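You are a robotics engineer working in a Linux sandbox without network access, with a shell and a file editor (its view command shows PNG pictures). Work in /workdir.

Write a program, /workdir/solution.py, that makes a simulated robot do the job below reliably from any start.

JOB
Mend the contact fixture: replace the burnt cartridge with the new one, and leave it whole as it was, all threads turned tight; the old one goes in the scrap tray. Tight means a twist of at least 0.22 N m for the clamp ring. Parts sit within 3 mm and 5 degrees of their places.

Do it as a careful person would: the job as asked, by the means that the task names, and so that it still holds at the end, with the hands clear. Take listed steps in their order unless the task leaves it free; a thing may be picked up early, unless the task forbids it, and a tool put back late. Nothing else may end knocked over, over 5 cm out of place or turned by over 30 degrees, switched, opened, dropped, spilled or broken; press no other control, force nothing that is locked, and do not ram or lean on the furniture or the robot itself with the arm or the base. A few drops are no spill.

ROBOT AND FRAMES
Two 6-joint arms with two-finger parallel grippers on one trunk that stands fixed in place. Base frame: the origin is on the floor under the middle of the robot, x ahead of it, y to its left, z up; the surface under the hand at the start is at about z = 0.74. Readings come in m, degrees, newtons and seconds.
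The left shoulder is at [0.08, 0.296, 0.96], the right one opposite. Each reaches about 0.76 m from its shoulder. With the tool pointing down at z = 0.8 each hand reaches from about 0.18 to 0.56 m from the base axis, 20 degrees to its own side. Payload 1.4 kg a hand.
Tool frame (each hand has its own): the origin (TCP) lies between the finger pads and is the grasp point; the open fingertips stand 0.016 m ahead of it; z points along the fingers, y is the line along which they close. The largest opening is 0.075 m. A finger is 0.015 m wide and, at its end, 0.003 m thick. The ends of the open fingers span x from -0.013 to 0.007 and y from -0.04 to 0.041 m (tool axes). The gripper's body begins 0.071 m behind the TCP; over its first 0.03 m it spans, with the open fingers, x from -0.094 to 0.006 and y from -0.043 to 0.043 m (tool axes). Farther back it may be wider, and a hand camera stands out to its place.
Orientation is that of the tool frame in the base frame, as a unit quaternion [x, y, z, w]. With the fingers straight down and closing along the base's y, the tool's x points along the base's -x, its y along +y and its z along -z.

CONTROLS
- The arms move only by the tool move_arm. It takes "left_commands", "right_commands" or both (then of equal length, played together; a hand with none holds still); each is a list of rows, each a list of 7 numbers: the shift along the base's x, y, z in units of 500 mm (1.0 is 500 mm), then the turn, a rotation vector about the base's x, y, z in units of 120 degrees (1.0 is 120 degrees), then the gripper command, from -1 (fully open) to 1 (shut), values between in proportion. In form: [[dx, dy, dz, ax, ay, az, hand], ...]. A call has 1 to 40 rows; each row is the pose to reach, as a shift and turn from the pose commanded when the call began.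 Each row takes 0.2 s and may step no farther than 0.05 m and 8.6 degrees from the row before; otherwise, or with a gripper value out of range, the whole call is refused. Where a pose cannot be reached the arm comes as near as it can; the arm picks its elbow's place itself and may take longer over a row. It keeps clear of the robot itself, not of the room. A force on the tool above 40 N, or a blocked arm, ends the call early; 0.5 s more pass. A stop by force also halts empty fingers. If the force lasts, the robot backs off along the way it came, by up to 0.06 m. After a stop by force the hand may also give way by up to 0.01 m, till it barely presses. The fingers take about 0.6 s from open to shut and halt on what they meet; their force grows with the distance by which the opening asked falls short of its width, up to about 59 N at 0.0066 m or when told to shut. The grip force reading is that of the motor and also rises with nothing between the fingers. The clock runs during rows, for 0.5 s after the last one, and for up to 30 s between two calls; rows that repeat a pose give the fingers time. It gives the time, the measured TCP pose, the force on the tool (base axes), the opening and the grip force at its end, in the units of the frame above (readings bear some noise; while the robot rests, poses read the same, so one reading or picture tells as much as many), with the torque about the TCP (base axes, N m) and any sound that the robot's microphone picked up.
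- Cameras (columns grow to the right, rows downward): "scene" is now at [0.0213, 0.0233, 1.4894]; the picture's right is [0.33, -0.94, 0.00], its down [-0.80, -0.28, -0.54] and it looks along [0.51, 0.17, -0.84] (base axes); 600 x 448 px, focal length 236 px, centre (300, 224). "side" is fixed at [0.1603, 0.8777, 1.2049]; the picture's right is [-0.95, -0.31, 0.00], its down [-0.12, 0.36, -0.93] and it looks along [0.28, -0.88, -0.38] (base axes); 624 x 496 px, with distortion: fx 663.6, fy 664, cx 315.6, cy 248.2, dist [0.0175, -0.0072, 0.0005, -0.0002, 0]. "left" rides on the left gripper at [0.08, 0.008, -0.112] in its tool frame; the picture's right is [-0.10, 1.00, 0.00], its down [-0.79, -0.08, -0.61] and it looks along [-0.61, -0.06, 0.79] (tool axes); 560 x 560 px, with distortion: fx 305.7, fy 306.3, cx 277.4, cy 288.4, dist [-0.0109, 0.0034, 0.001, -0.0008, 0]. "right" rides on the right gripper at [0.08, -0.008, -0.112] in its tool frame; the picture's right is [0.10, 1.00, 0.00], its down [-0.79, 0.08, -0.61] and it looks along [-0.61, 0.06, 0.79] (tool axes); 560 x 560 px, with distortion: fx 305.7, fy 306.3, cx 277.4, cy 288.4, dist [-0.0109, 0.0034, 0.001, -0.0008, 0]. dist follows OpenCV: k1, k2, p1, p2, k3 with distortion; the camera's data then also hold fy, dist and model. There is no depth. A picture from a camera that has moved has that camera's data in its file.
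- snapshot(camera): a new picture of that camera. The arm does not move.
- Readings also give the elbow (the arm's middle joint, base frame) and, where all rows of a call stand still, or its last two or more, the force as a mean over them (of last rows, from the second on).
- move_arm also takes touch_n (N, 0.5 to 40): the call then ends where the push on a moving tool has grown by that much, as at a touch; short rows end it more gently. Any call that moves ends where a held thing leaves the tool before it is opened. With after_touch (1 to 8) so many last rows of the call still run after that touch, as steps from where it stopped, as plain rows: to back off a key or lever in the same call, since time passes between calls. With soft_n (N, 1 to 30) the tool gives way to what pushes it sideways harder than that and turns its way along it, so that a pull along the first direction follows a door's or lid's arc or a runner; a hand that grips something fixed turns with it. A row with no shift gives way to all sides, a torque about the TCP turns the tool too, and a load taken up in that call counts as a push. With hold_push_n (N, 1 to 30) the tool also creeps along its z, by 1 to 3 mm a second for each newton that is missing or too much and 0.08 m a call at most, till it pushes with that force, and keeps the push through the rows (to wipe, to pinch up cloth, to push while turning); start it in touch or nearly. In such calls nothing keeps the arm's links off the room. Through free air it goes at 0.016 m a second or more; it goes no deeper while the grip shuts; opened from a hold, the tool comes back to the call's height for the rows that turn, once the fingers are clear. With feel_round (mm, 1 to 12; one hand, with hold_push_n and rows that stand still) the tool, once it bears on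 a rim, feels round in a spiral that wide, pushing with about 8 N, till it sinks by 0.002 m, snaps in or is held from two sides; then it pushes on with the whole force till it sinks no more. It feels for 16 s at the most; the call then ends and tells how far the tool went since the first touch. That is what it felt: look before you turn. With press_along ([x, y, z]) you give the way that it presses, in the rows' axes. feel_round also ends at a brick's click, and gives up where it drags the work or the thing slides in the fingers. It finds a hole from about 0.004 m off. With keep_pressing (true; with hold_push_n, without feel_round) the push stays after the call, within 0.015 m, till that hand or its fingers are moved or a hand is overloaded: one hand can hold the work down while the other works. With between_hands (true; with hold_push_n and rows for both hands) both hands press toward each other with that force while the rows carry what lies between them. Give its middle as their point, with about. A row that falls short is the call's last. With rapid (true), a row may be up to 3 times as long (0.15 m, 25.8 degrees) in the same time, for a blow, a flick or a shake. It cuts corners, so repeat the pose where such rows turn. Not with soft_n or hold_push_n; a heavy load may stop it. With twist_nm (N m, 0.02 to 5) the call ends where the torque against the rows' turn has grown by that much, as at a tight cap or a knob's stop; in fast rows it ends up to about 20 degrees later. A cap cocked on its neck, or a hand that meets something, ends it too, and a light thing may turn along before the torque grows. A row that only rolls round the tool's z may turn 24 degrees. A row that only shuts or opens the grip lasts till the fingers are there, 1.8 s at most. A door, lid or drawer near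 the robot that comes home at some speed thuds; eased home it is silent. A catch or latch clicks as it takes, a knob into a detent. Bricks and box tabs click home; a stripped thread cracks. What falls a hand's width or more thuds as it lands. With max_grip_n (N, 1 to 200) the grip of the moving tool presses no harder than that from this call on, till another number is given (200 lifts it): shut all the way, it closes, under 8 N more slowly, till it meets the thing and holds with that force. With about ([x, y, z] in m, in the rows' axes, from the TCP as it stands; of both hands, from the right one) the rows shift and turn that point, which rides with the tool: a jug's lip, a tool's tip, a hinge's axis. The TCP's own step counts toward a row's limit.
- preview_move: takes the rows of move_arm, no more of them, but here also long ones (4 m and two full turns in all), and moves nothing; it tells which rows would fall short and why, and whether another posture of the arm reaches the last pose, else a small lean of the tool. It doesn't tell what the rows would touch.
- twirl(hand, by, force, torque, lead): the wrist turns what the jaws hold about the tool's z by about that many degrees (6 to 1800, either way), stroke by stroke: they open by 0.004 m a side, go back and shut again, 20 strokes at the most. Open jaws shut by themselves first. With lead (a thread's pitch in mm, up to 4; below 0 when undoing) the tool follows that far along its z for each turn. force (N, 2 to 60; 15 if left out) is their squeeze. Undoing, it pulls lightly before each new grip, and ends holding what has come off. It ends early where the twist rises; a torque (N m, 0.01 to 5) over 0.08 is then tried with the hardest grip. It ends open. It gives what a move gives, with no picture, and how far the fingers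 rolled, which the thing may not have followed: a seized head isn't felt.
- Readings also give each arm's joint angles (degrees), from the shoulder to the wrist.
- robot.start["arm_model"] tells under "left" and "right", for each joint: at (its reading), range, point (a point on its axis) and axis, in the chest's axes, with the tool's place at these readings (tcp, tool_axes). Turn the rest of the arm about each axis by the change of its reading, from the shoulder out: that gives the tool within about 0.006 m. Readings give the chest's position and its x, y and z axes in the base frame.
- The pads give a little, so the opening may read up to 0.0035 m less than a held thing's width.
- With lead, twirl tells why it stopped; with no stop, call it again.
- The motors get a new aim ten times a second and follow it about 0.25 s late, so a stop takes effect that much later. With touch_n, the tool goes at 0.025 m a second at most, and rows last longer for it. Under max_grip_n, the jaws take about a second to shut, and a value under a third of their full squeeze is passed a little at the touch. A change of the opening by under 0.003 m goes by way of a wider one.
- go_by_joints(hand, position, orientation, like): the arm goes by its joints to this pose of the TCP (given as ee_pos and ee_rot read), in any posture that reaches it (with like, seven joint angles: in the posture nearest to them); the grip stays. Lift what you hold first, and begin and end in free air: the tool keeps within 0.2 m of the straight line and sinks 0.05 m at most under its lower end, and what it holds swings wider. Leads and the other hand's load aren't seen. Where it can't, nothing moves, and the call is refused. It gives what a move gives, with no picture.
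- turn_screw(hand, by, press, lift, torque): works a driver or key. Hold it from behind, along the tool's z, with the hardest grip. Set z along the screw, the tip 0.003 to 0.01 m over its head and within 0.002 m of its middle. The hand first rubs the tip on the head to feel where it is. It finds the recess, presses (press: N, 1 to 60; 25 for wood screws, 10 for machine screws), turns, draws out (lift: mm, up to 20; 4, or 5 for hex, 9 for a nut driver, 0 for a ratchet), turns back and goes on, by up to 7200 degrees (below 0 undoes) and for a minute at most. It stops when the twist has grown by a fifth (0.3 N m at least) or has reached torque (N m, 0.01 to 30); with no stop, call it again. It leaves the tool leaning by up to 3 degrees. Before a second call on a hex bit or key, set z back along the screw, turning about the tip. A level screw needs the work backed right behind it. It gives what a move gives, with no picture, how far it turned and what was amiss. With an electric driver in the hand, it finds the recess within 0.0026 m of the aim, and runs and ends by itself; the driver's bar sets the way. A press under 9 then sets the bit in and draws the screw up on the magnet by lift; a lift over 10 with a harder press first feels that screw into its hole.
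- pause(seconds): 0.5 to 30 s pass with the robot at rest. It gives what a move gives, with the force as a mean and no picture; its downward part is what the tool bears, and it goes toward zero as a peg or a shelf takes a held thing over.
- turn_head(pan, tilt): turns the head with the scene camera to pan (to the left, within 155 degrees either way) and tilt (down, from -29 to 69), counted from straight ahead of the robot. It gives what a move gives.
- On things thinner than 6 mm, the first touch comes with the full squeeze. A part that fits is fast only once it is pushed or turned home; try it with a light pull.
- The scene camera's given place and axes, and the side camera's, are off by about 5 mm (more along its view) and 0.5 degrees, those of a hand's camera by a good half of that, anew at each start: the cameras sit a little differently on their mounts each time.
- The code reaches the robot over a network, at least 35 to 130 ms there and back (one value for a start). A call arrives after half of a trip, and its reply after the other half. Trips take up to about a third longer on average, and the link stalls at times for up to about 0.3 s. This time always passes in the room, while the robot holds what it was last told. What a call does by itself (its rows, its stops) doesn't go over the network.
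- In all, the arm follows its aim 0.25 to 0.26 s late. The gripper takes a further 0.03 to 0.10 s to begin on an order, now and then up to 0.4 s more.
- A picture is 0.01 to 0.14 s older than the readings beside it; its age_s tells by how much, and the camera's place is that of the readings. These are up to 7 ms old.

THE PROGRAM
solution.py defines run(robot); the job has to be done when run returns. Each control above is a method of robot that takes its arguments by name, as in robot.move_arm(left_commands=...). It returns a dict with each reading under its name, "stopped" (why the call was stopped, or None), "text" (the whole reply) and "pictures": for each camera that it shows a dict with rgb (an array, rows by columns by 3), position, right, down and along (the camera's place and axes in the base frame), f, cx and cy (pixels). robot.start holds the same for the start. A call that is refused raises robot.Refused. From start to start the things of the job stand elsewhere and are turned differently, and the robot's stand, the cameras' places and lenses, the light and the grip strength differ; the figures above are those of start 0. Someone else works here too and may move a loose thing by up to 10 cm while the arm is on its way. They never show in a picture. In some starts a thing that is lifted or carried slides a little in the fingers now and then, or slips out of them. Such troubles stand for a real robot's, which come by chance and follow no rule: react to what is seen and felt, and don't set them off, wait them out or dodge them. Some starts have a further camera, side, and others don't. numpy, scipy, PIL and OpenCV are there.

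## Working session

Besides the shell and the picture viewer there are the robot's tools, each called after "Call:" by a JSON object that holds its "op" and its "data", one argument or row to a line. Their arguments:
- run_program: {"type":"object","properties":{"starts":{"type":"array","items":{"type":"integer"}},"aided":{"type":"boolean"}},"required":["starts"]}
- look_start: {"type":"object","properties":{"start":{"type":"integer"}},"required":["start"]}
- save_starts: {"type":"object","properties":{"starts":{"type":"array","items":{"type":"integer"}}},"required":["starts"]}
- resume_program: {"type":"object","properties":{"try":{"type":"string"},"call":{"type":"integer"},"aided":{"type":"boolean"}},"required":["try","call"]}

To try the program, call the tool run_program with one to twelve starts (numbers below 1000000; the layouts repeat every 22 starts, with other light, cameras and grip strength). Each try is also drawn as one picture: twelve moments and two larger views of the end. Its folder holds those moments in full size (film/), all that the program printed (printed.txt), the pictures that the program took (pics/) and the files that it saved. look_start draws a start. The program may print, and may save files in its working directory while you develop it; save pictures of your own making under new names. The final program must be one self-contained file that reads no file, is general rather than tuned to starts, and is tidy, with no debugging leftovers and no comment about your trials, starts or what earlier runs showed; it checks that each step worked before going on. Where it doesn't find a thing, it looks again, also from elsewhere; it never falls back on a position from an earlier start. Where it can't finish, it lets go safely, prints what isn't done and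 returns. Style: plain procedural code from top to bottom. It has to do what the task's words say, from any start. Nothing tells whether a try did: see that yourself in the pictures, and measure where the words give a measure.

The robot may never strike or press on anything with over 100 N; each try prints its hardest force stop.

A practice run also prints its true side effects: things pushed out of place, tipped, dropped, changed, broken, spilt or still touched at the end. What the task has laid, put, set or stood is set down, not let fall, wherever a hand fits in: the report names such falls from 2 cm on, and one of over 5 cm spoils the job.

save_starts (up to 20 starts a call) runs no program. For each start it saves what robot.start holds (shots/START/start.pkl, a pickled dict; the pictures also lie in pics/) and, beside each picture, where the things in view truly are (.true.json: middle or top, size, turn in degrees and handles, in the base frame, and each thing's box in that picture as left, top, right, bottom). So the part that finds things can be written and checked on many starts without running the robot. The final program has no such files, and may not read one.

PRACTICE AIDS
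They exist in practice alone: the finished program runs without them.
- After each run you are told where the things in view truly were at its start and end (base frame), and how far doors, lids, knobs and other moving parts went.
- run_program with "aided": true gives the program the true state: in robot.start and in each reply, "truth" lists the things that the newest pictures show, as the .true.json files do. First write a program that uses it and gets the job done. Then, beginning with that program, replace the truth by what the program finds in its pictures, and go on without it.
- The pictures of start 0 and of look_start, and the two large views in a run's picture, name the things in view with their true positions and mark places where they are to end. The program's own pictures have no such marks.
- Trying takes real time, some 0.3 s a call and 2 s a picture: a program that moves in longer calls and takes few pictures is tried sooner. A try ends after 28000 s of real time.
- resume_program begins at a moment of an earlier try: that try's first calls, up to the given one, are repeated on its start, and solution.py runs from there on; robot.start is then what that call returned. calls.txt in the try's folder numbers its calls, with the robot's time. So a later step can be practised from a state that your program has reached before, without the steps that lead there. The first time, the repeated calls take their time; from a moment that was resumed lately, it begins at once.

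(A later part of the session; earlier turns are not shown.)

View /workdir/v/a.png

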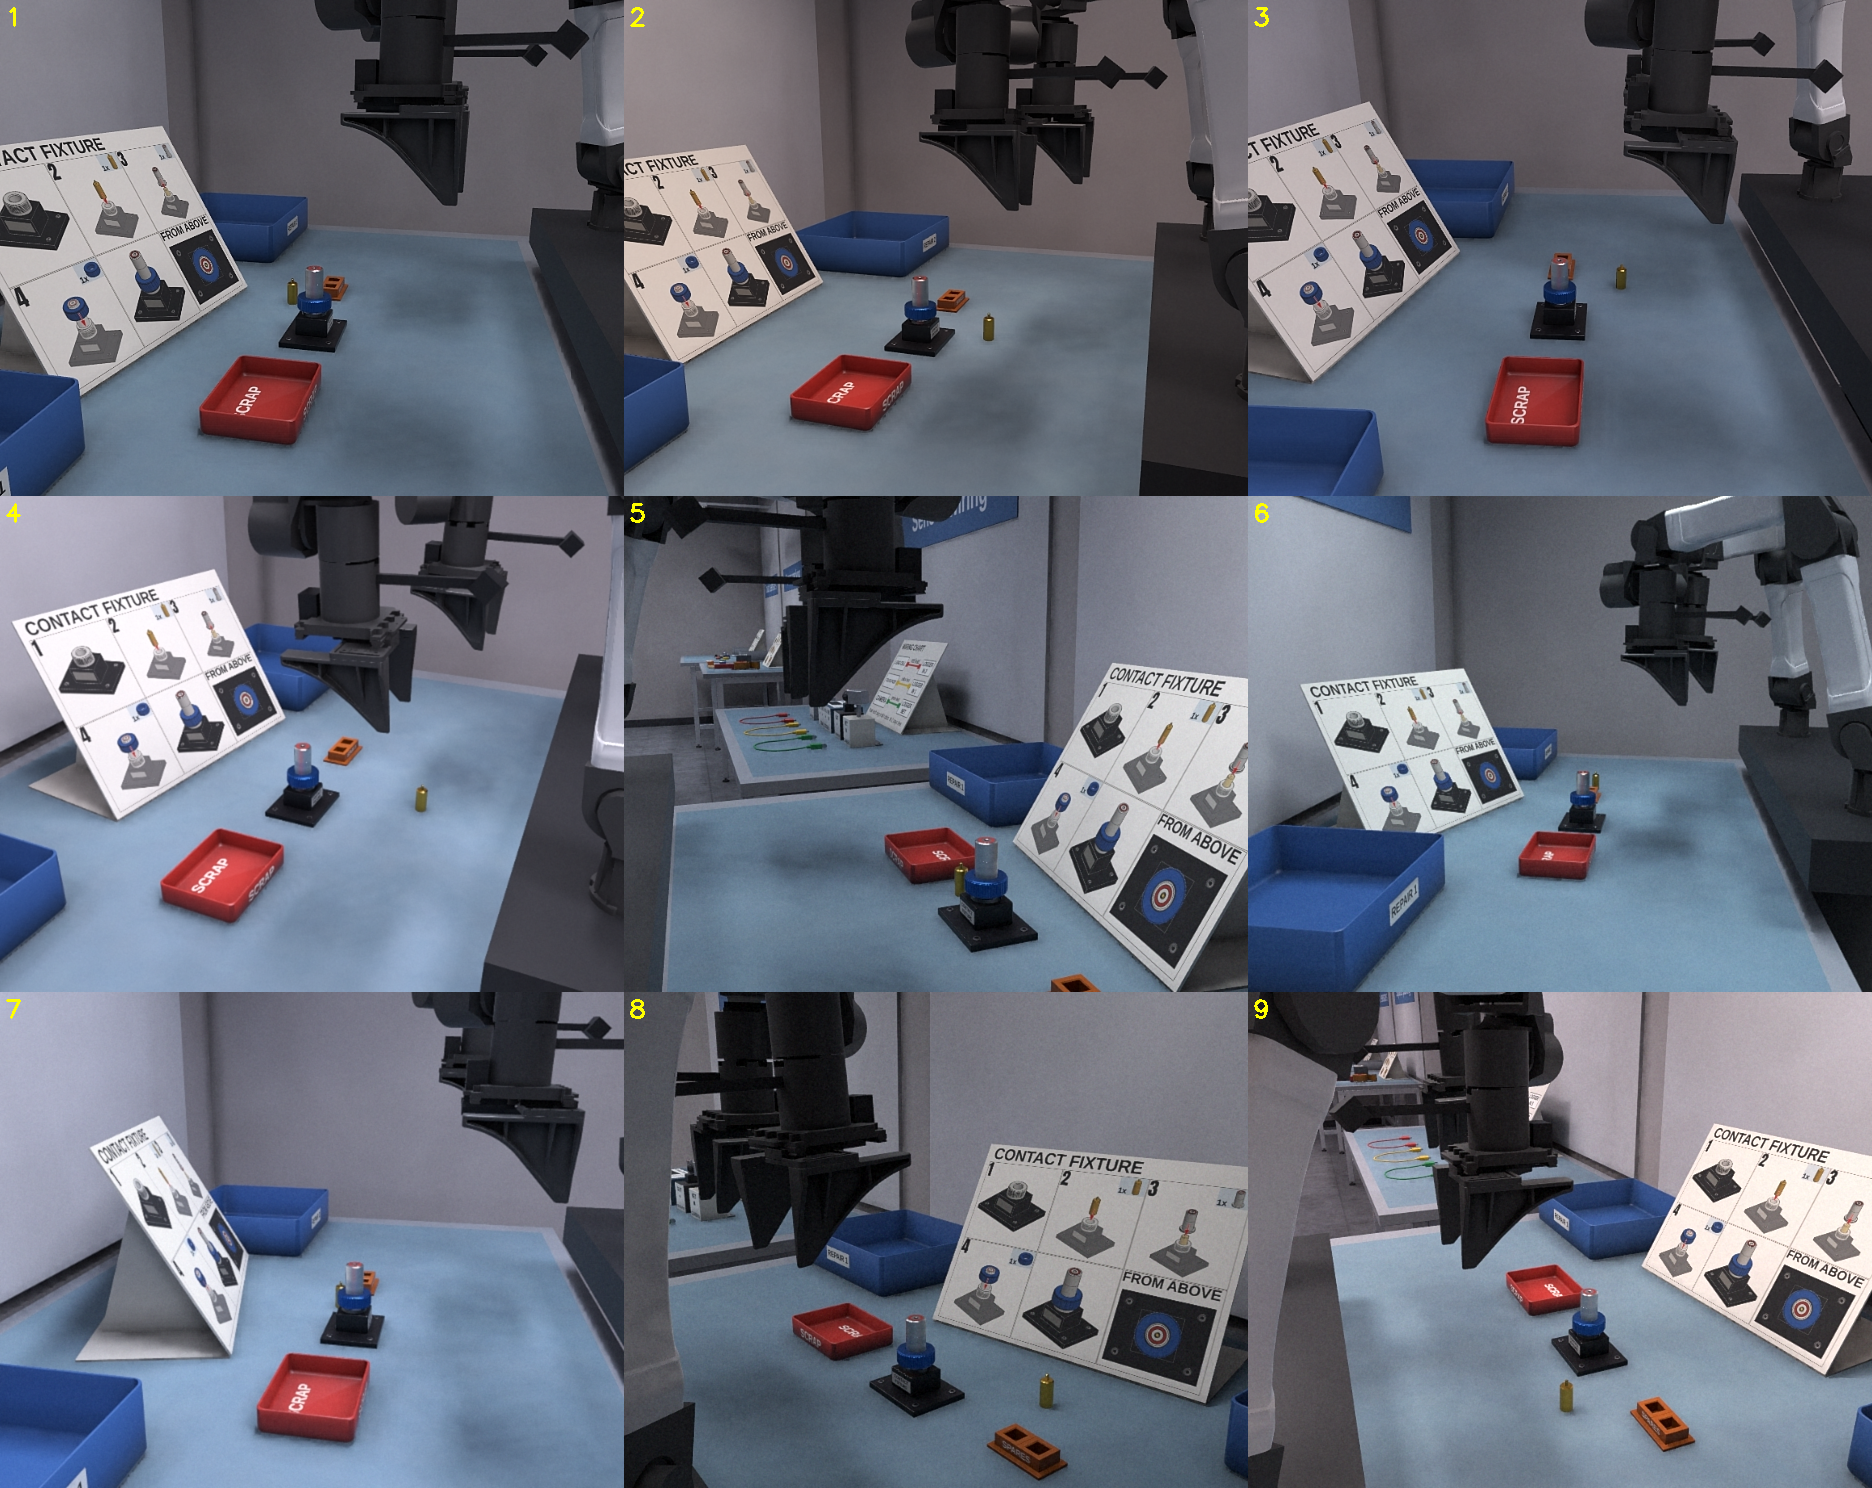

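View /workdir/v/b.png

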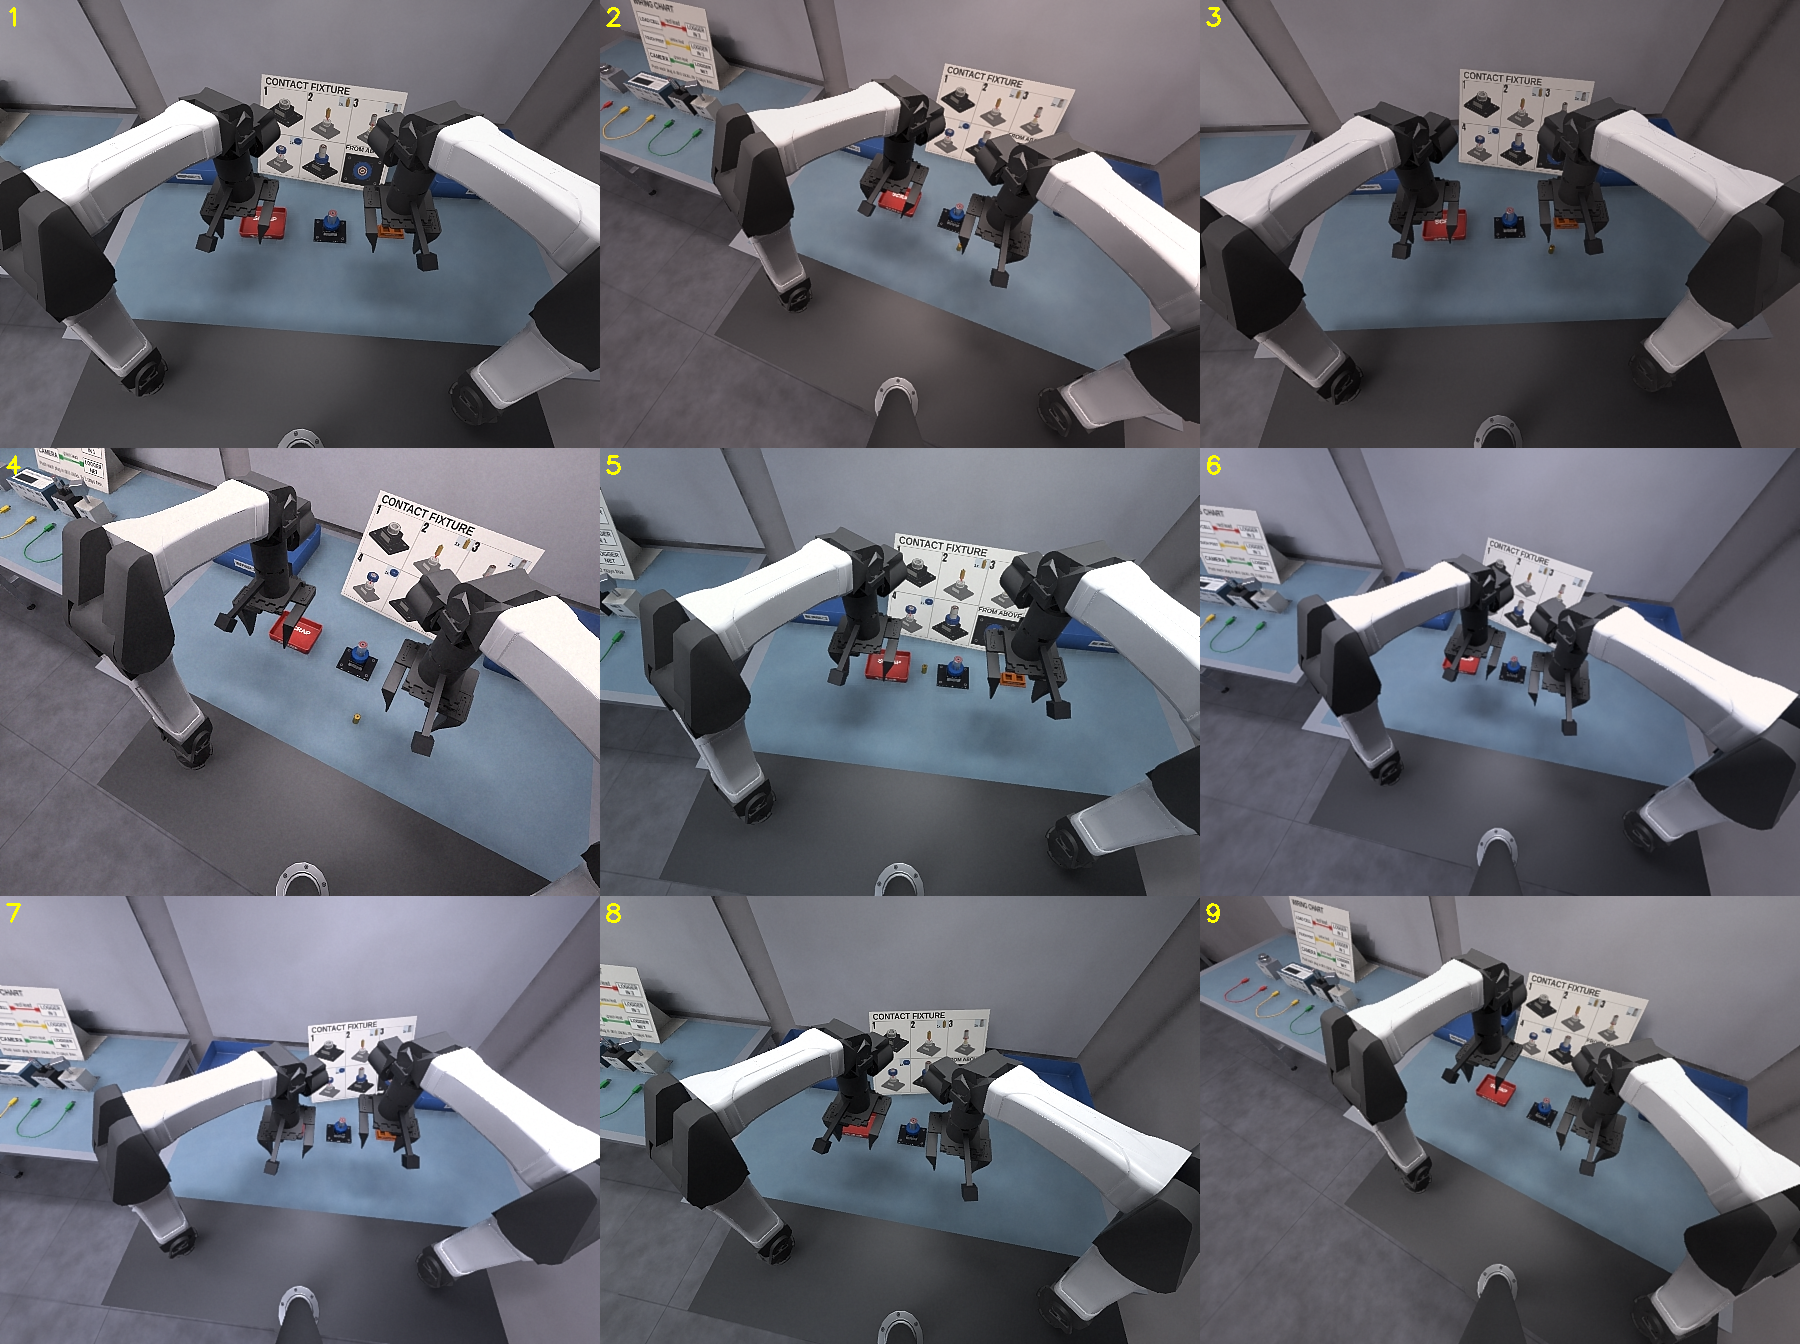

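View /workdir/v/c.png

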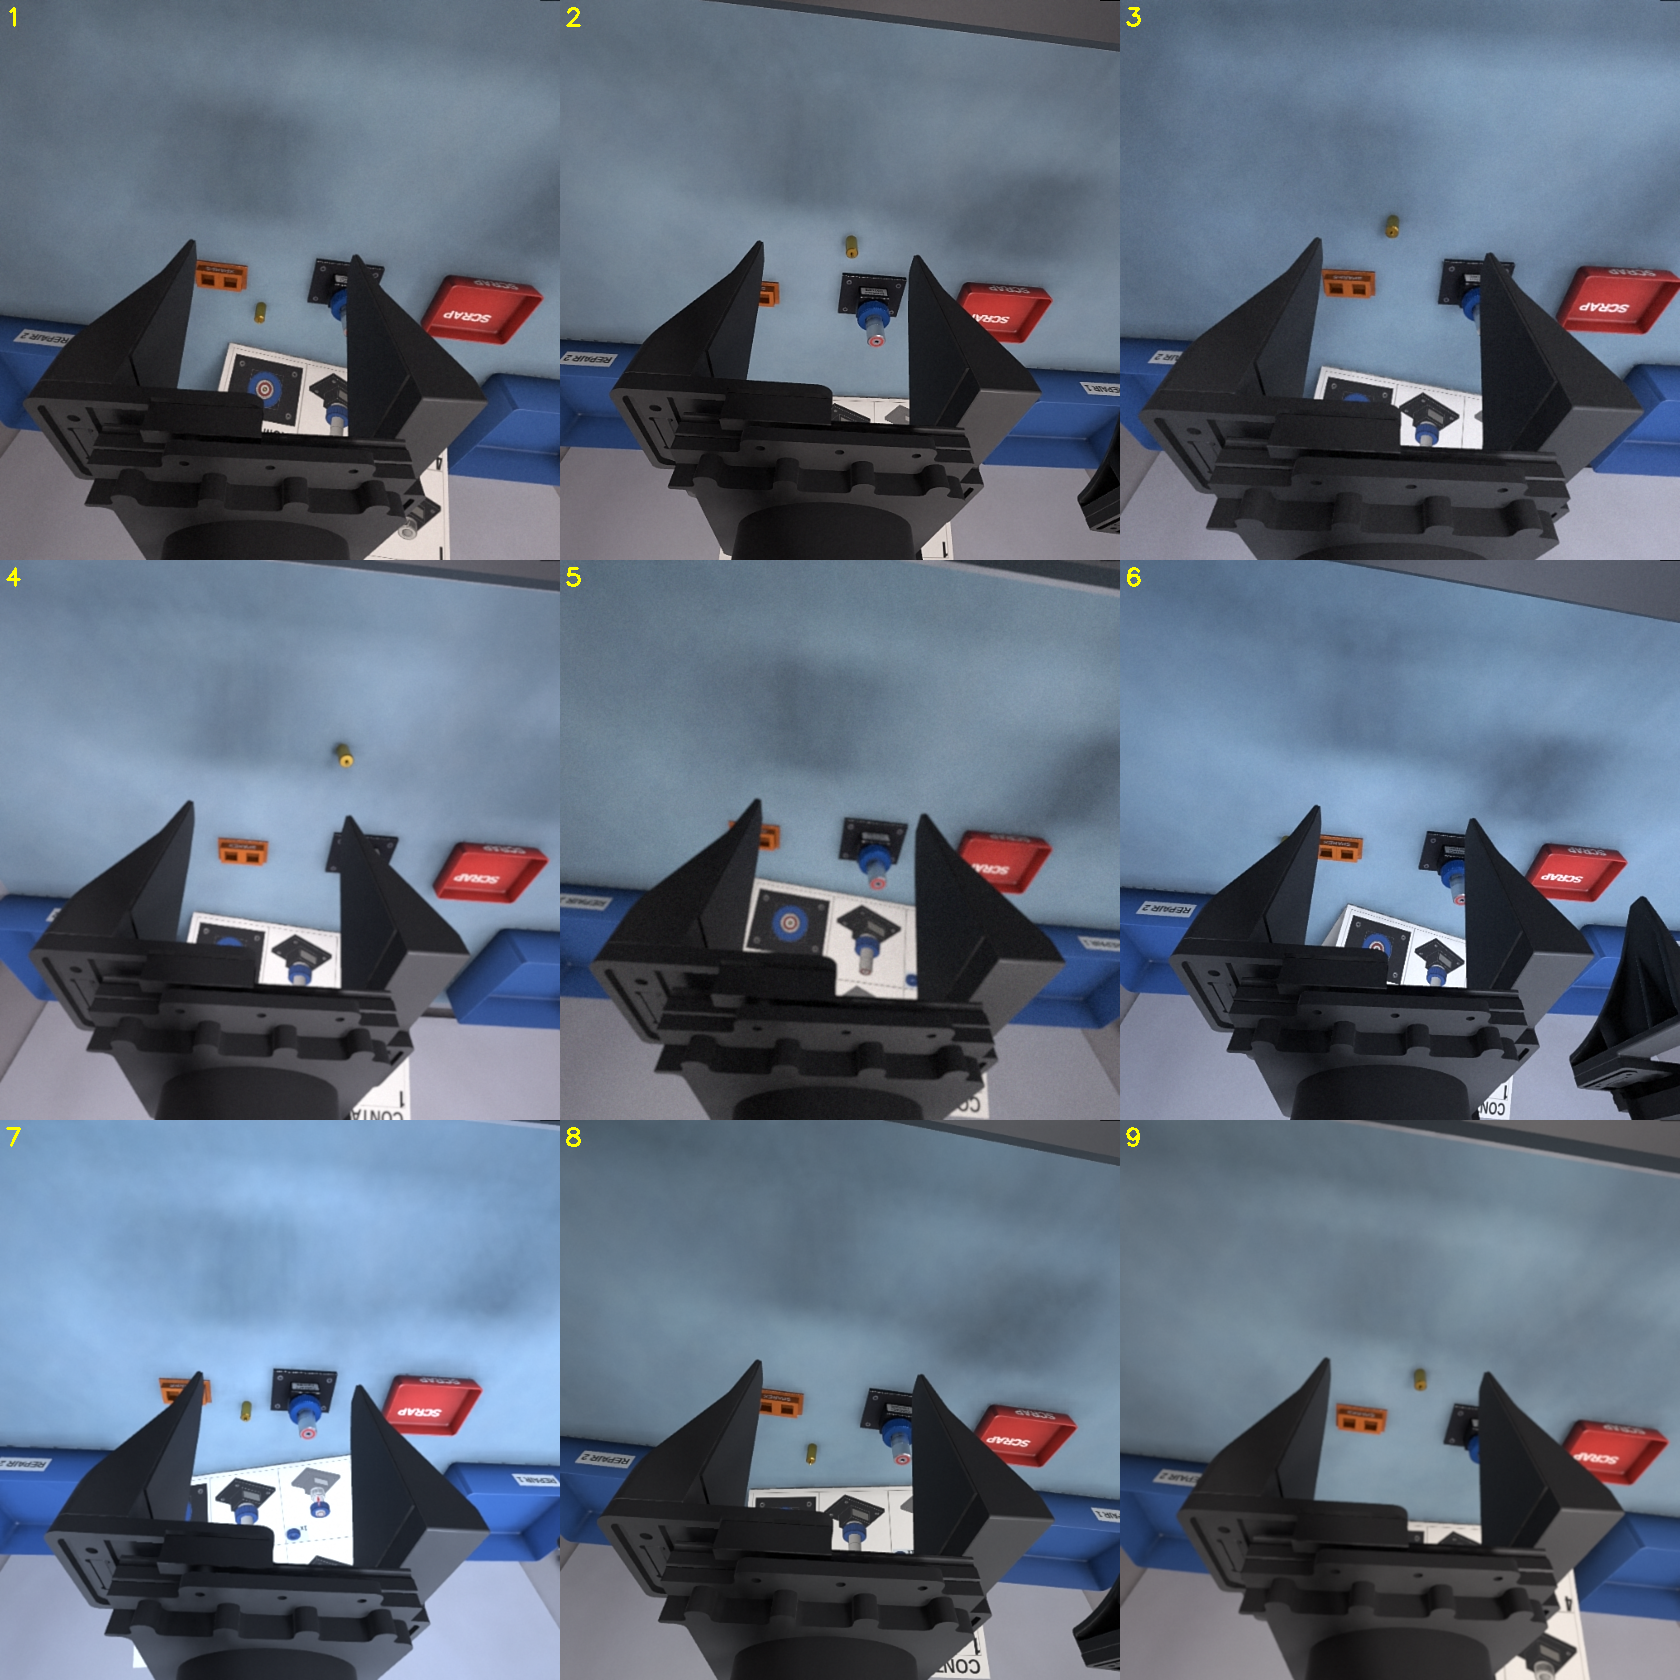

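```bash
cd /workdir; cat > /tmp/m.py <<'E'
import cv2,numpy as np,pickle
def g(s,cam): return pickle.load(open(f'shots/{s}/start.pkl','rb'))['pictures'][cam]['rgb'][...,::-1].copy()
a=cv2.resize(g(8,'side')[140:420,240:624],None,fx=4,fy=4,interpolation=cv2.INTER_CUBIC)
cv2.imwrite('v/a.png',a)
E
python3 /tmp/m.py
```

```text
(no output)
```

View /workdir/v/a.png

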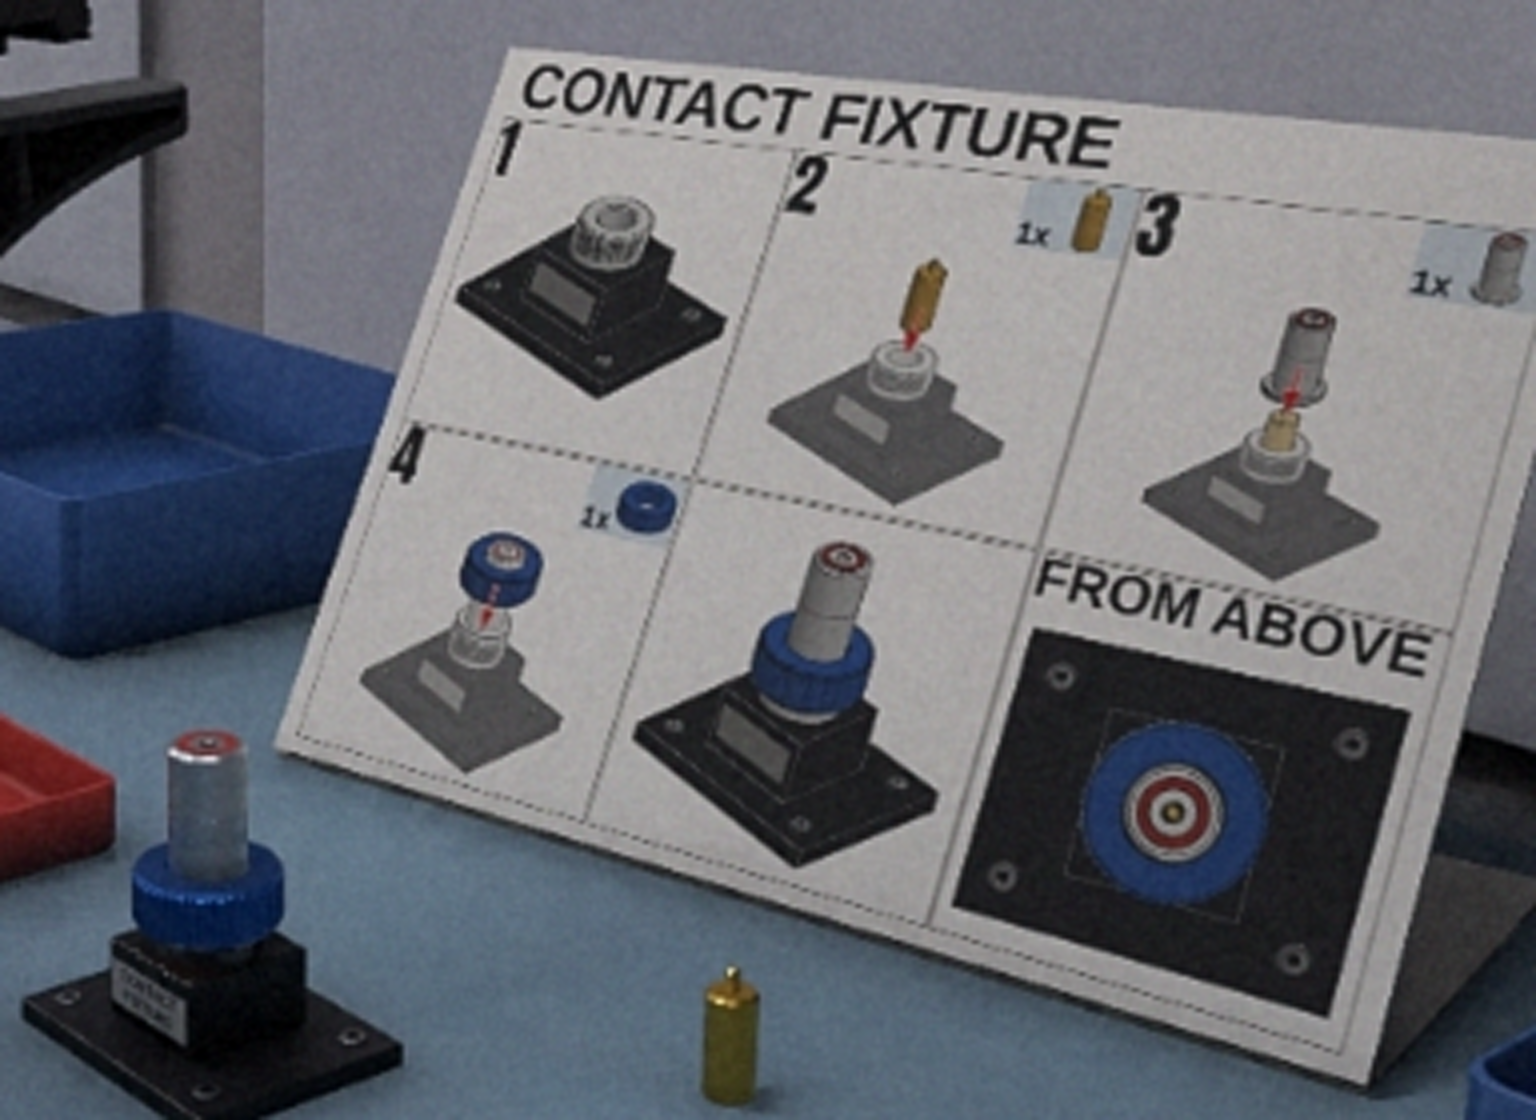

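```bash
cd /workdir; mkdir -p dev; cat > dev/kin.py <<'E'
import numpy as np,pickle
from scipy.spatial.transform import Rotation as Rot
st=pickle.load(open('/workdir/shots/0/start.pkl','rb'))
AM=st['arm_model']; CH=np.array(st['chest position'])
J=[0,1,3,4,5,6]
def fk(h,q,AM=AM):
    m=AM[h];R=np.eye(3);t=np.zeros(3)
    for i,j in enumerate(J):
        a=np.array(m['axis'][j]);a=a/np.linalg.norm(a);p=np.array(m['point'][j])
        Ri=Rot.from_rotvec(a*np.radians(q[i]-m['at'][j])).as_matrix()
        t=t+R@(p-Ri@p);R=R@Ri
    return R@np.array(m['tcp'])+t+CH, R@np.array(m['tool_axes']).T
def tool(yaw,tilt,roll=0):
    return (Rot.from_euler('z',yaw,degrees=True)*Rot.from_euler('y',-tilt,degrees=True)*Rot.from_euler('x',roll,degrees=True)).as_matrix()@np.diag([-1.,1,-1])
def ik(h,p,R,q0=None):
    from scipy.optimize import least_squares
    m=AM[h];rg=np.array(m['range'])[J]
    if q0 is None:q0=np.array(m['at'])[J]
    def r(q):
        pp,RR=fk(h,q);return np.r_[(pp-p)*1000,Rot.from_matrix(RR@R.T).as_rotvec()*300]
    s=least_squares(r,np.clip(q0,rg[:,0]+.1,rg[:,1]-.1),bounds=(rg[:,0],rg[:,1]),max_nfev=60)
    return s.x,np.linalg.norm(s.fun)
if __name__=='__main__':
    np.set_printoptions(precision=1,suppress=True,linewidth=200)
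    for h,fy in [('right',0),('right',-0.1)]:
      for z in (0.79,0.87):
        for tilt in (0,15,25,35):
            print(h,fy,z,tilt,end=': ')
            for yaw in range(-90,151,15):
                q,e=ik(h,np.array([0.48,fy,z]),tool(yaw,tilt))
                print(f'{yaw}:{q[2]:.0f}' if e<1 else '-',end=' ')
            print()
    print(ik('right',np.array([.48,0,.79]),tool(35,25)))
E
python3 dev/kin.py; python3 - <<'E'
import pickle
for s in (1,2,3,18):
    st=pickle.load(open(f'/workdir/shots/{s}/start.pkl','rb'));print(st['chest position'],st['arm_model']['right']['point'][0],st['arm_model']['left']['point'][0],st['pictures']['right']['f'],st['pictures']['right']['dist'])
E
```

```text
right 0 0.79 0: - -75:52 -60:44 -45:32 - - - - - - - - - - 120:35 135:46 150:54 
right 0 0.79 15: - -75:33 -60:39 -45:44 -30:48 -15:51 0:53 15:55 30:56 45:56 60:55 75:53 90:50 105:47 120:43 135:38 150:32 
right 0 0.79 25: - - -60:31 -45:48 -30:59 -15:66 0:72 15:75 30:77 45:77 60:75 75:71 90:65 105:56 120:44 135:23 - 
right 0 0.79 35: - - - -45:49 -30:66 -15:78 0:86 15:91 30:93 45:93 60:90 75:84 90:75 105:63 120:43 - - 
right 0 0.87 0: - -75:38 - - - - - - - - - - - - - 135:26 150:40 
right 0 0.87 15: - - - -45:20 -30:29 -15:35 0:39 15:41 30:42 45:42 60:41 75:38 90:34 105:26 - - - 
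right 0 0.87 25: - - - -45:29 -30:46 -15:56 0:63 15:67 30:68 45:68 60:66 75:61 90:54 105:43 120:22 - - 
right 0 0.87 35: - - - -45:34 -30:57 -15:70 0:79 15:84 30:86 45:86 60:83 75:77 90:67 105:52 - - - 
right -0.1 0.79 0: -90:80 -75:75 -60:70 -45:64 -30:59 -15:54 0:50 15:48 30:48 45:49 60:52 75:57 90:62 105:68 120:73 135:78 - 
right -0.1 0.79 15: -90:68 -75:70 -60:73 -45:75 -30:77 -15:78 0:80 15:80 30:80 45:80 60:79 75:77 90:76 105:73 120:71 135:69 - 
right -0.1 0.79 25: - -75:65 -60:73 -45:80 -30:86 -15:91 0:94 15:96 30:96 45:95 60:92 75:88 90:82 105:76 120:68 135:60 - 
right -0.1 0.79 35: - -75:58 -60:72 -45:84 -30:94 -15:101 0:106 15:109 30:109 45:107 60:103 75:97 90:88 105:77 120:64 - - 
right -0.1 0.87 0: -90:71 -75:66 -60:60 -45:54 -30:47 -15:40 0:34 15:30 30:29 45:32 60:38 75:44 90:51 105:57 120:63 135:69 - 
right -0.1 0.87 15: -90:57 -75:60 -60:63 -45:65 -30:67 -15:69 0:71 15:71 30:71 45:71 60:70 75:68 90:66 105:64 120:61 135:58 - 
right -0.1 0.87 25: - -75:54 -60:63 -45:71 -30:78 -15:83 0:86 15:88 30:88 45:87 60:84 75:80 90:74 105:66 120:58 135:48 - 
right -0.1 0.87 35: - -75:47 -60:63 -45:76 -30:86 -15:94 0:100 15:102 30:103 45:101 60:97 75:90 90:80 105:68 120:53 - - 
(array([35.6, 50.4, 77.1, 27.4, 90.2,  0.5]), np.float64(3.8001027911327093e-13))
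[0.0001, 0.0, 0.96] [0.06, -0.3, -0.0409] [0.06, 0.3, -0.0409] 305.7 [-0.0109  0.0034  0.001  -0.0008  0.    ]
[-0.0001, 0.0001, 0.96] [0.06, -0.3, -0.0409] [0.06, 0.3, -0.0409] 305.7 [-0.0109  0.0034  0.001  -0.0008  0.    ]
[0.0, -0.0002, 0.9598] [0.06, -0.3, -0.0409] [0.06, 0.3, -0.0409] 305.7 [-0.0109  0.0034  0.001  -0.0008  0.    ]
[-0.0, 0.0003, 0.96] [0.06, -0.3, -0.0409] [0.06, 0.3, -0.0409] 305.7 [-0.0109  0.0034  0.001  -0.0008  0.    ]
```

```bash
cd /workdir; cat > dev/lib0.py <<'E'
import numpy as np, pickle, time, os, json
from scipy.spatial.transform import Rotation as Rot
np.set_printoptions(precision=4,suppress=True,linewidth=200)
def tool(yaw,tilt,roll=0):
    return (Rot.from_euler('z',yaw,degrees=True)*Rot.from_euler('y',-tilt,degrees=True)*Rot.from_euler('x',roll,degrees=True)).as_matrix()@np.diag([-1.,1,-1])
class S: pass
def init(robot):
    S.r=robot;S.last=robot.start;S.g={'left':-1,'right':-1};S.log=[]
def pose(h): return np.array(S.last[h+'_ee_pos']),Rot.from_quat(S.last[h+'_ee_rot']).as_matrix()
def call(name,**k):
    t=time.time();r=getattr(S.r,name)(**k);S.last={**S.last,**r};S.dt=time.time()-t
    return r
def rel(h,d,w=(0,0,0),g=None,step=0.03,ang=6,hold=0,**k):
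    if g is not None:S.g[h]=g
    d=np.array(d,float);w=np.array(w,float)
    n=int(max(1,np.ceil(np.linalg.norm(d)/step),np.ceil(np.linalg.norm(w)/ang)))
    rows=[list(d*min(1,(i+1)/n)/0.5)+list(w*min(1,(i+1)/n)/120)+[S.g[h]] for i in range(n+hold)]
    return call('move_arm',**{h+'_commands':[[float(x) for x in r] for r in rows]},**k)
def goto(h,p,R,it=1,**k):
    for i in range(it):
        p0,R0=pose(h)
        r=rel(h,np.array(p)-p0,Rot.from_matrix(R@R0.T).as_rotvec(degrees=True),**k)
        p0,R0=pose(h)
        print(' goto',h,'err mm',(p0-p)*1e3,'deg',Rot.from_matrix(R0@R.T).as_rotvec(degrees=True).round(2),'F',r[h+'_wrist_force'],r['stopped'],'t',r['time_s'],round(S.dt,2))
    return r
def snap(c,tag=''):
    r=call('snapshot',camera=c);S.log.append((tag,c,{k:v for k,v in S.last.items() if k!='arm_model'}));return r
def save(): pickle.dump(S.log,open('log.pkl','wb'))
E
cat dev/lib0.py - > solution.py <<'E'
def run(robot):
    init(robot);print(os.getcwd(),os.path.exists('/workdir/dev'))
    T={t['name']:t for t in robot.start['truth'] if 'centre' in t} if isinstance(robot.start['truth'],list) else None
    print(robot.start['truth'])
    F=np.array([0.48,-0.05,0.0]);h='right'
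    goto('left',[0.33,0.2,1.0],tool(-20,10))
    r=goto(h,F+[-0.03,-0.02,0.93],tool(30,20),it=3)
    print(r.keys(),r['text'],list(r['pictures']))
    snap(h)
    goto(h,F+[0,0,0.87],tool(30,20),it=4);snap(h);snap('side')
    goto(h,F+[0,0,0.83],tool(30,20),it=4);snap(h);snap('side')
    goto('left',F+[0,0.13,0.86],tool(-70,35),it=2);snap('left')
    r=snap('scene');print(r.keys(),r['text'])
    save()
E
```

```text
(no output)
```

Call:
{"op": "run_program", "data": {
  "starts": [1],
  "aided": true
}}

```text
start 1: the program ran to its end; ended at 18 s after 21 calls; force stops 0; side effects: none; picture: runs/003_start1/film.png
truly, at the start (base frame, m): new cartridge middle [0.541, -0.167, 0.76], turned 122.0 degrees; guide barrel middle [0.48, -0.05, 0.814], turned -90.0 degrees; clamp ring middle [0.48, -0.05, 0.79], turned -90.0 degrees; scrap tray top [0.49, 0.15, 0.744], turned -90.0 degrees; scrap tray middle [0.49, 0.15, 0.754], turned -90.0 degrees; spares holder middle [0.49, -0.23, 0.749], turned -90.0 degrees
truly, at the end (base frame, m): new cartridge middle [0.541, -0.167, 0.76], turned 122.0 degrees; guide barrel middle [0.48, -0.05, 0.814], turned -90.0 degrees; clamp ring middle [0.48, -0.05, 0.79], turned -90.0 degrees; scrap tray top [0.49, 0.15, 0.744], turned -90.0 degrees; scrap tray middle [0.49, 0.15, 0.754], turned -90.0 degrees; spares holder middle [0.49, -0.23, 0.749], turned -90.0 degrees; leaflet middle [0.759, -0.022, 0.873], turned -99.0 degrees; first repair tote middle [0.76, 0.41, 0.777], turned -90.0 degrees
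  0.12 -0.17] F [-2.5, -1.8, -1.0] None t 3.5 1.78
 goto right err mm [0.3 0.2 0.9] deg [-0.11  0.07 -0.13] F [-4.0, -3.5, -1.3] None t 4.4 0.75
 goto right err mm [1.8 0.5 0.7] deg [ 0.17 -0.11 -0.08] F [0.2, 0.2, 0.9] None t 5.3 0.69
dict_keys(['stopped', 'text', 'time_s', 'left_ee_pos', 'left_ee_rot', 'left_wrist_force', 'left_torque', 'left_gripper_width', 'left_grip_force', 'left_joint angles', 'left_elbow', 'right_ee_pos', 'right_ee_rot', 'right_wrist_force', 'right_torque', 'right_gripper_width', 'right_grip_force', 'right_joint angles', 'right_elbow', "right joints allow a turn about the tool's z of", 'chest position', 'chest axes', 'head pan, tilt', 'truth', 'pictures']) time_s: 5.3
left_ee_pos: [0.33, 0.2002, 0.9999]
left_ee_rot: [0.172, 0.981, -0.013, 0.083]
left_wrist_force: [0.7, -0.4, 0.4]
left_torque: [-0.03, 0.01, 0.03]
left_gripper_width: 0.075
left_grip_force: 0.1
left_joint angles: [20.4, 4.2, 0.0, 94.8, 71.3, 90.3, 0.5]
left_elbow: [0.097, 0.2861, 1.2231]
right_ee_pos: [0.4518, -0.0695, 0.9307]
right_ee_rot: [-0.254, 0.951, 0.046, 0.169]
right_wrist_force: [0.2, 0.2, 0.9]
right_torque: [0.02, 0.02, -0.01]
right_gripper_width: 0.075
right_grip_force: 0.1
right_joint angles: [30.4, 32.2, 0.0, 74.3, 53.3, 90.0, 0.5]
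right_elbow: [0.199, -0.2191, 1.1829]
right joints allow a turn about the tool's z of: [120.0, -120.0]
chest position: [0.0001, 0.0, 0.96]
chest axes: [[1.0, 0.0, 0.0], [0.0, 1.0, 0.0], [0.0, 0.0, 1.0]]
head pan, tilt: [4.0, 57.3] []
 goto right err mm [-2.9 -2.6 -1.9] deg [-0.06  0.18  0.14] F [-1.8, -0.6, -0.5] None t 6.7 1.2
 goto right err mm [2.2 2.1 0.8] deg [ 0.31 -0.44  0.28] F [-1.1, -1.2, -0.2] None t 7.5 0.71
 goto right err mm [-0.2  0.  -2.7] deg [-0.06  0.18  0.14] F [-5.1, -2.7, -1.0] None t 8.5 0.8
 goto right err mm [-1.1  0.5 -1.8] deg [-0.01  0.21 -0.22] F [0.0, 0.2, 0.3] None t 9.3 0.8
 goto right err mm [1.8 1.5 6.3] deg [ 0.32 -0.3   0.04] F [-0.2, 0.3, 1.2] None t 10.8 1.0
 goto right err mm [-0.9 -0.9 -0.8] deg [-0.    0.1  -0.11] F [1.0, 1.3, 1.3] None t 11.6 1.27
 goto right err mm [-1.3 -0.4 -0.9] deg [-0.02  0.08  0.02] F [-0.1, 0.4, 0.9] None t 12.6 0.79
 goto right err mm [ 0.4  0.8 -0.7] deg [ 0.01 -0.03  0.02] F [-1.3, -1.1, 0.1] None t 13.5 0.86
 goto left err mm [-1.   0.4  0.4] deg [0.05 0.04 0.15] F [-2.7, 1.5, -0.1] None t 16.4 2.4
 goto left err mm [ 0.8 -1.3  0.4] deg [-0.27 -0.09 -0.08] F [-1.9, 0.5, 0.1] None t 17.3 1.37
dict_keys(['stopped', 'text', 'taken', 'truth', 'pictures']) taken
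```

```bash
cd /workdir; ls -R runs/003_start1 | head -60; head -c 1800 runs/003_start1/printed.txt; cat runs/003_start1/calls.txt | cut -c1-150 | head -8
```

```text
runs/003_start1:
calls.txt
film
film.png
log.pkl
pics
printed.txt
solution.py

runs/003_start1/film:
00_0s.png
01_0s.png
02_5s.png
03_5s.png
04_11s.png
05_11s.png
06_16s.png
07_16s.png
08_18s.png
09_18s.png
10_18s.png
11_18s.png

runs/003_start1/pics:
000_left.json
000_left.png
000_right.json
000_right.png
000_scene.json
000_scene.png
000_side.json
000_side.png
006_right.json
006_right.png
011_right.json
011_right.png
012_side.json
012_side.png
018_right.json
018_right.png
019_side.json
019_side.png
023_left.json
023_left.png
024_scene.json
024_scene.png
/workdir/runs/003_start1 True
[{'name': 'new cartridge', 'centre': [0.541, -0.167, 0.76], 'size': [0.016, 0.016, 0.041], 'yaw': 122.0, 'tilt': 0, 'foot_top_z': [0.74, 0.781]}, {'name': 'guide barrel', 'centre': [0.48, -0.05, 0.814], 'size': [0.033, 0.033, 0.048], 'yaw': -90.0, 'tilt': 0, 'foot_top_z': [0.79, 0.838]}, {'name': 'clamp ring', 'centre': [0.48, -0.05, 0.79], 'size': [0.045, 0.045, 0.017], 'yaw': -90.0, 'tilt': 0, 'foot_top_z': [0.782, 0.799]}, {'name': 'scrap tray', 'top': [0.49, 0.15, 0.744], 'size': [0.12, 0.09], 'yaw': -90.0}, {'name': 'scrap tray', 'centre': [0.49, 0.15, 0.754], 'size': [0.13, 0.1, 0.028], 'yaw': -90.0, 'tilt': 0, 'foot_top_z': [0.74, 0.768]}, {'name': 'spares holder', 'centre': [0.49, -0.23, 0.749], 'size': [0.076, 0.042, 0.018], 'yaw': -90.0, 'tilt': 0, 'foot_top_z': [0.74, 0.758]}]
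 goto left err mm [0.  0.1 0.1] deg [0.27 0.16 0.13] F [0.6, -0.7, 0.1] None t 1.4 1.17
 goto right err mm [ 0.  -1.2  1.5] deg [-0.36  0.12 -0.17] F [-2.5, -1.8, -1.0] None t 3.5 1.78
 goto right err mm [0.3 0.2 0.9] deg [-0.11  0.07 -0.13] F [-4.0, -3.5, -1.3] None t 4.4 0.75
 goto right err mm [1.8 0.5 0.7] deg [ 0.17 -0.11 -0.08] F [0.2, 0.2, 0.9] None t 5.3 0.69
dict_keys(['stopped', 'text', 'time_s', 'left_ee_pos', 'left_ee_rot', 'left_wrist_force', 'left_torque', 'left_gripper_width', 'left_grip_force', 'left_joint angles', 'left_elbow', 'right_ee_pos', 'right_ee_rot', 'right_wrist_force', 'right_torque', 'right_gripper_width', 'right_grip_force', 'right_joint angles', 'right_elbow', "right joints allow a turn about the tool's z of", 'chest position', 'chest axes', 'head pan, tilt', 'truth', 'pictures']) time_s: 5.3
left_ee_pos: [0.33, 0.2002, 0.9999]
left_ee_rot: [0.172, 0.981, -0.013, 0.083]
left_wrist_force: [0.7, -0.4, 0.4]
left_torque: [-0.03, 01 1.4 s move_arm
2 3.5 s move_arm
3 4.4 s move_arm
4 5.3 s move_arm
5 5.4 s snapshot
6 6.7 s move_arm
7 7.5 s move_arm
8 8.5 s move_arm
```

```bash
cd /workdir; cat > dev/sheet.py <<'E'
import cv2,numpy as np,sys
def sheet(ims,n,name,sc=1):
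    h=max(i.shape[0] for i in ims);w=max(i.shape[1] for i in ims)
    ims=[cv2.copyMakeBorder(i,0,h-i.shape[0],0,w-i.shape[1],0) for i in ims]
    while len(ims)%n: ims.append(np.zeros_like(ims[0]))
    o=np.vstack([np.hstack(ims[i:i+n]) for i in range(0,len(ims),n)])
    cv2.imwrite(name,cv2.resize(o,None,fx=sc,fy=sc,interpolation=cv2.INTER_AREA if sc<1 else cv2.INTER_CUBIC))
if __name__=='__main__':
    n=int(sys.argv[1]);sc=float(sys.argv[2]);fs=sys.argv[3:];crop=None
    if ',' in fs[0]: crop=[int(x) for x in fs[0].split(',')];fs=fs[1:]
    ims=[]
    for f in fs:
        i=cv2.imread(f)
        if crop:i=i[crop[1]:crop[3],crop[0]:crop[2]].copy()
        cv2.putText(i,f.split('/')[-1][:-4],(3,12),0,0.4,(0,255,255),1);ims.append(i)
    sheet(ims,n,'/workdir/v/a.png',sc)
E
cd runs/003_start1/pics; python3 /workdir/dev/sheet.py 3 1 006_right.png 011_right.png 018_right.png 012_side.png 019_side.png 023_left.png
```

```text
(no output)
```

View /workdir/v/a.png

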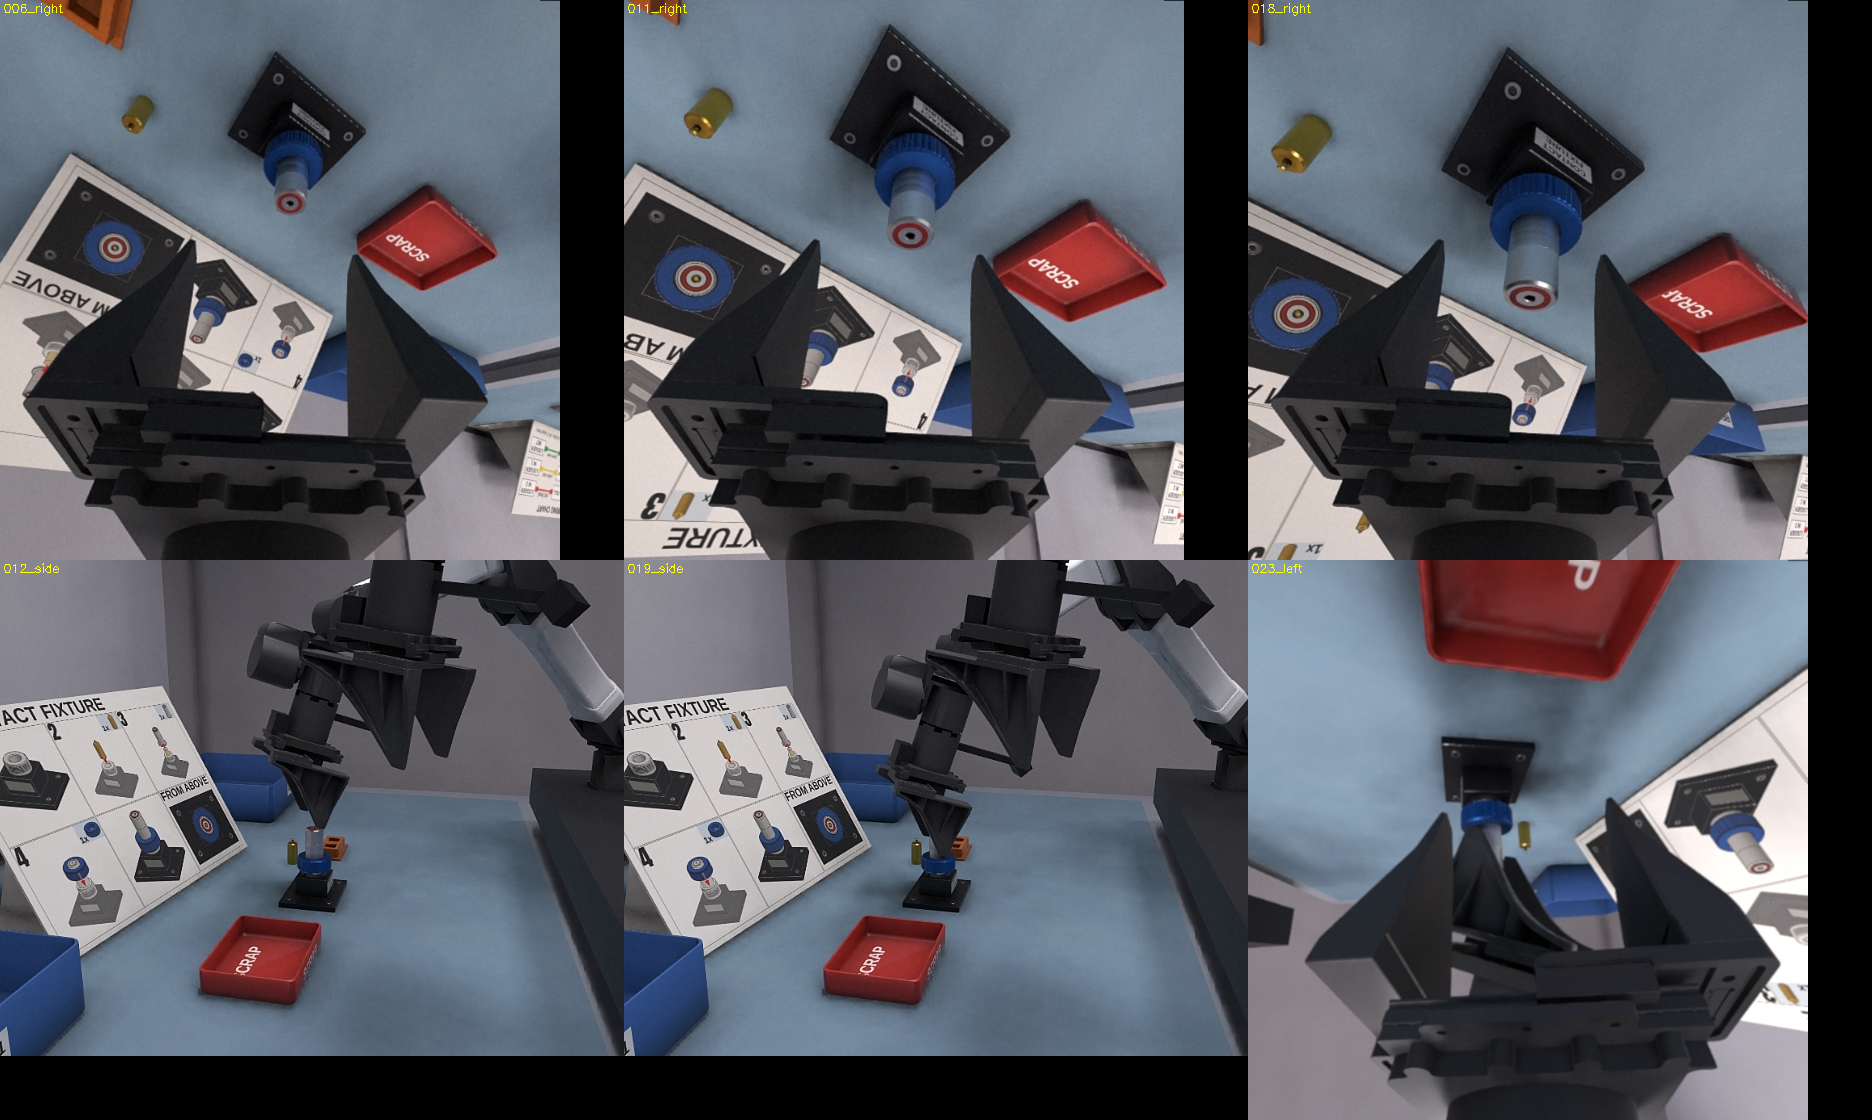

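```bash
cd /workdir/runs/003_start1/pics; python3 /workdir/dev/sheet.py 1 4.5 170,30,410,330 018_right.png; cat 018_right.json
```

```text
{"position": [0.3862, -0.1126, 0.9061], "right": [-0.5779, 0.8155, -0.0332], "down": [0.4203, 0.3323, 0.8443], "along": [0.6996, 0.474, -0.5347], "f": 305.7, "cx": 277.4, "cy": 288.4, "fy": 306.3, "dist": [-0.0109, 0.0034, 0.001, -0.0008, 0], "model": "radial", "age_s": 0.037}
```

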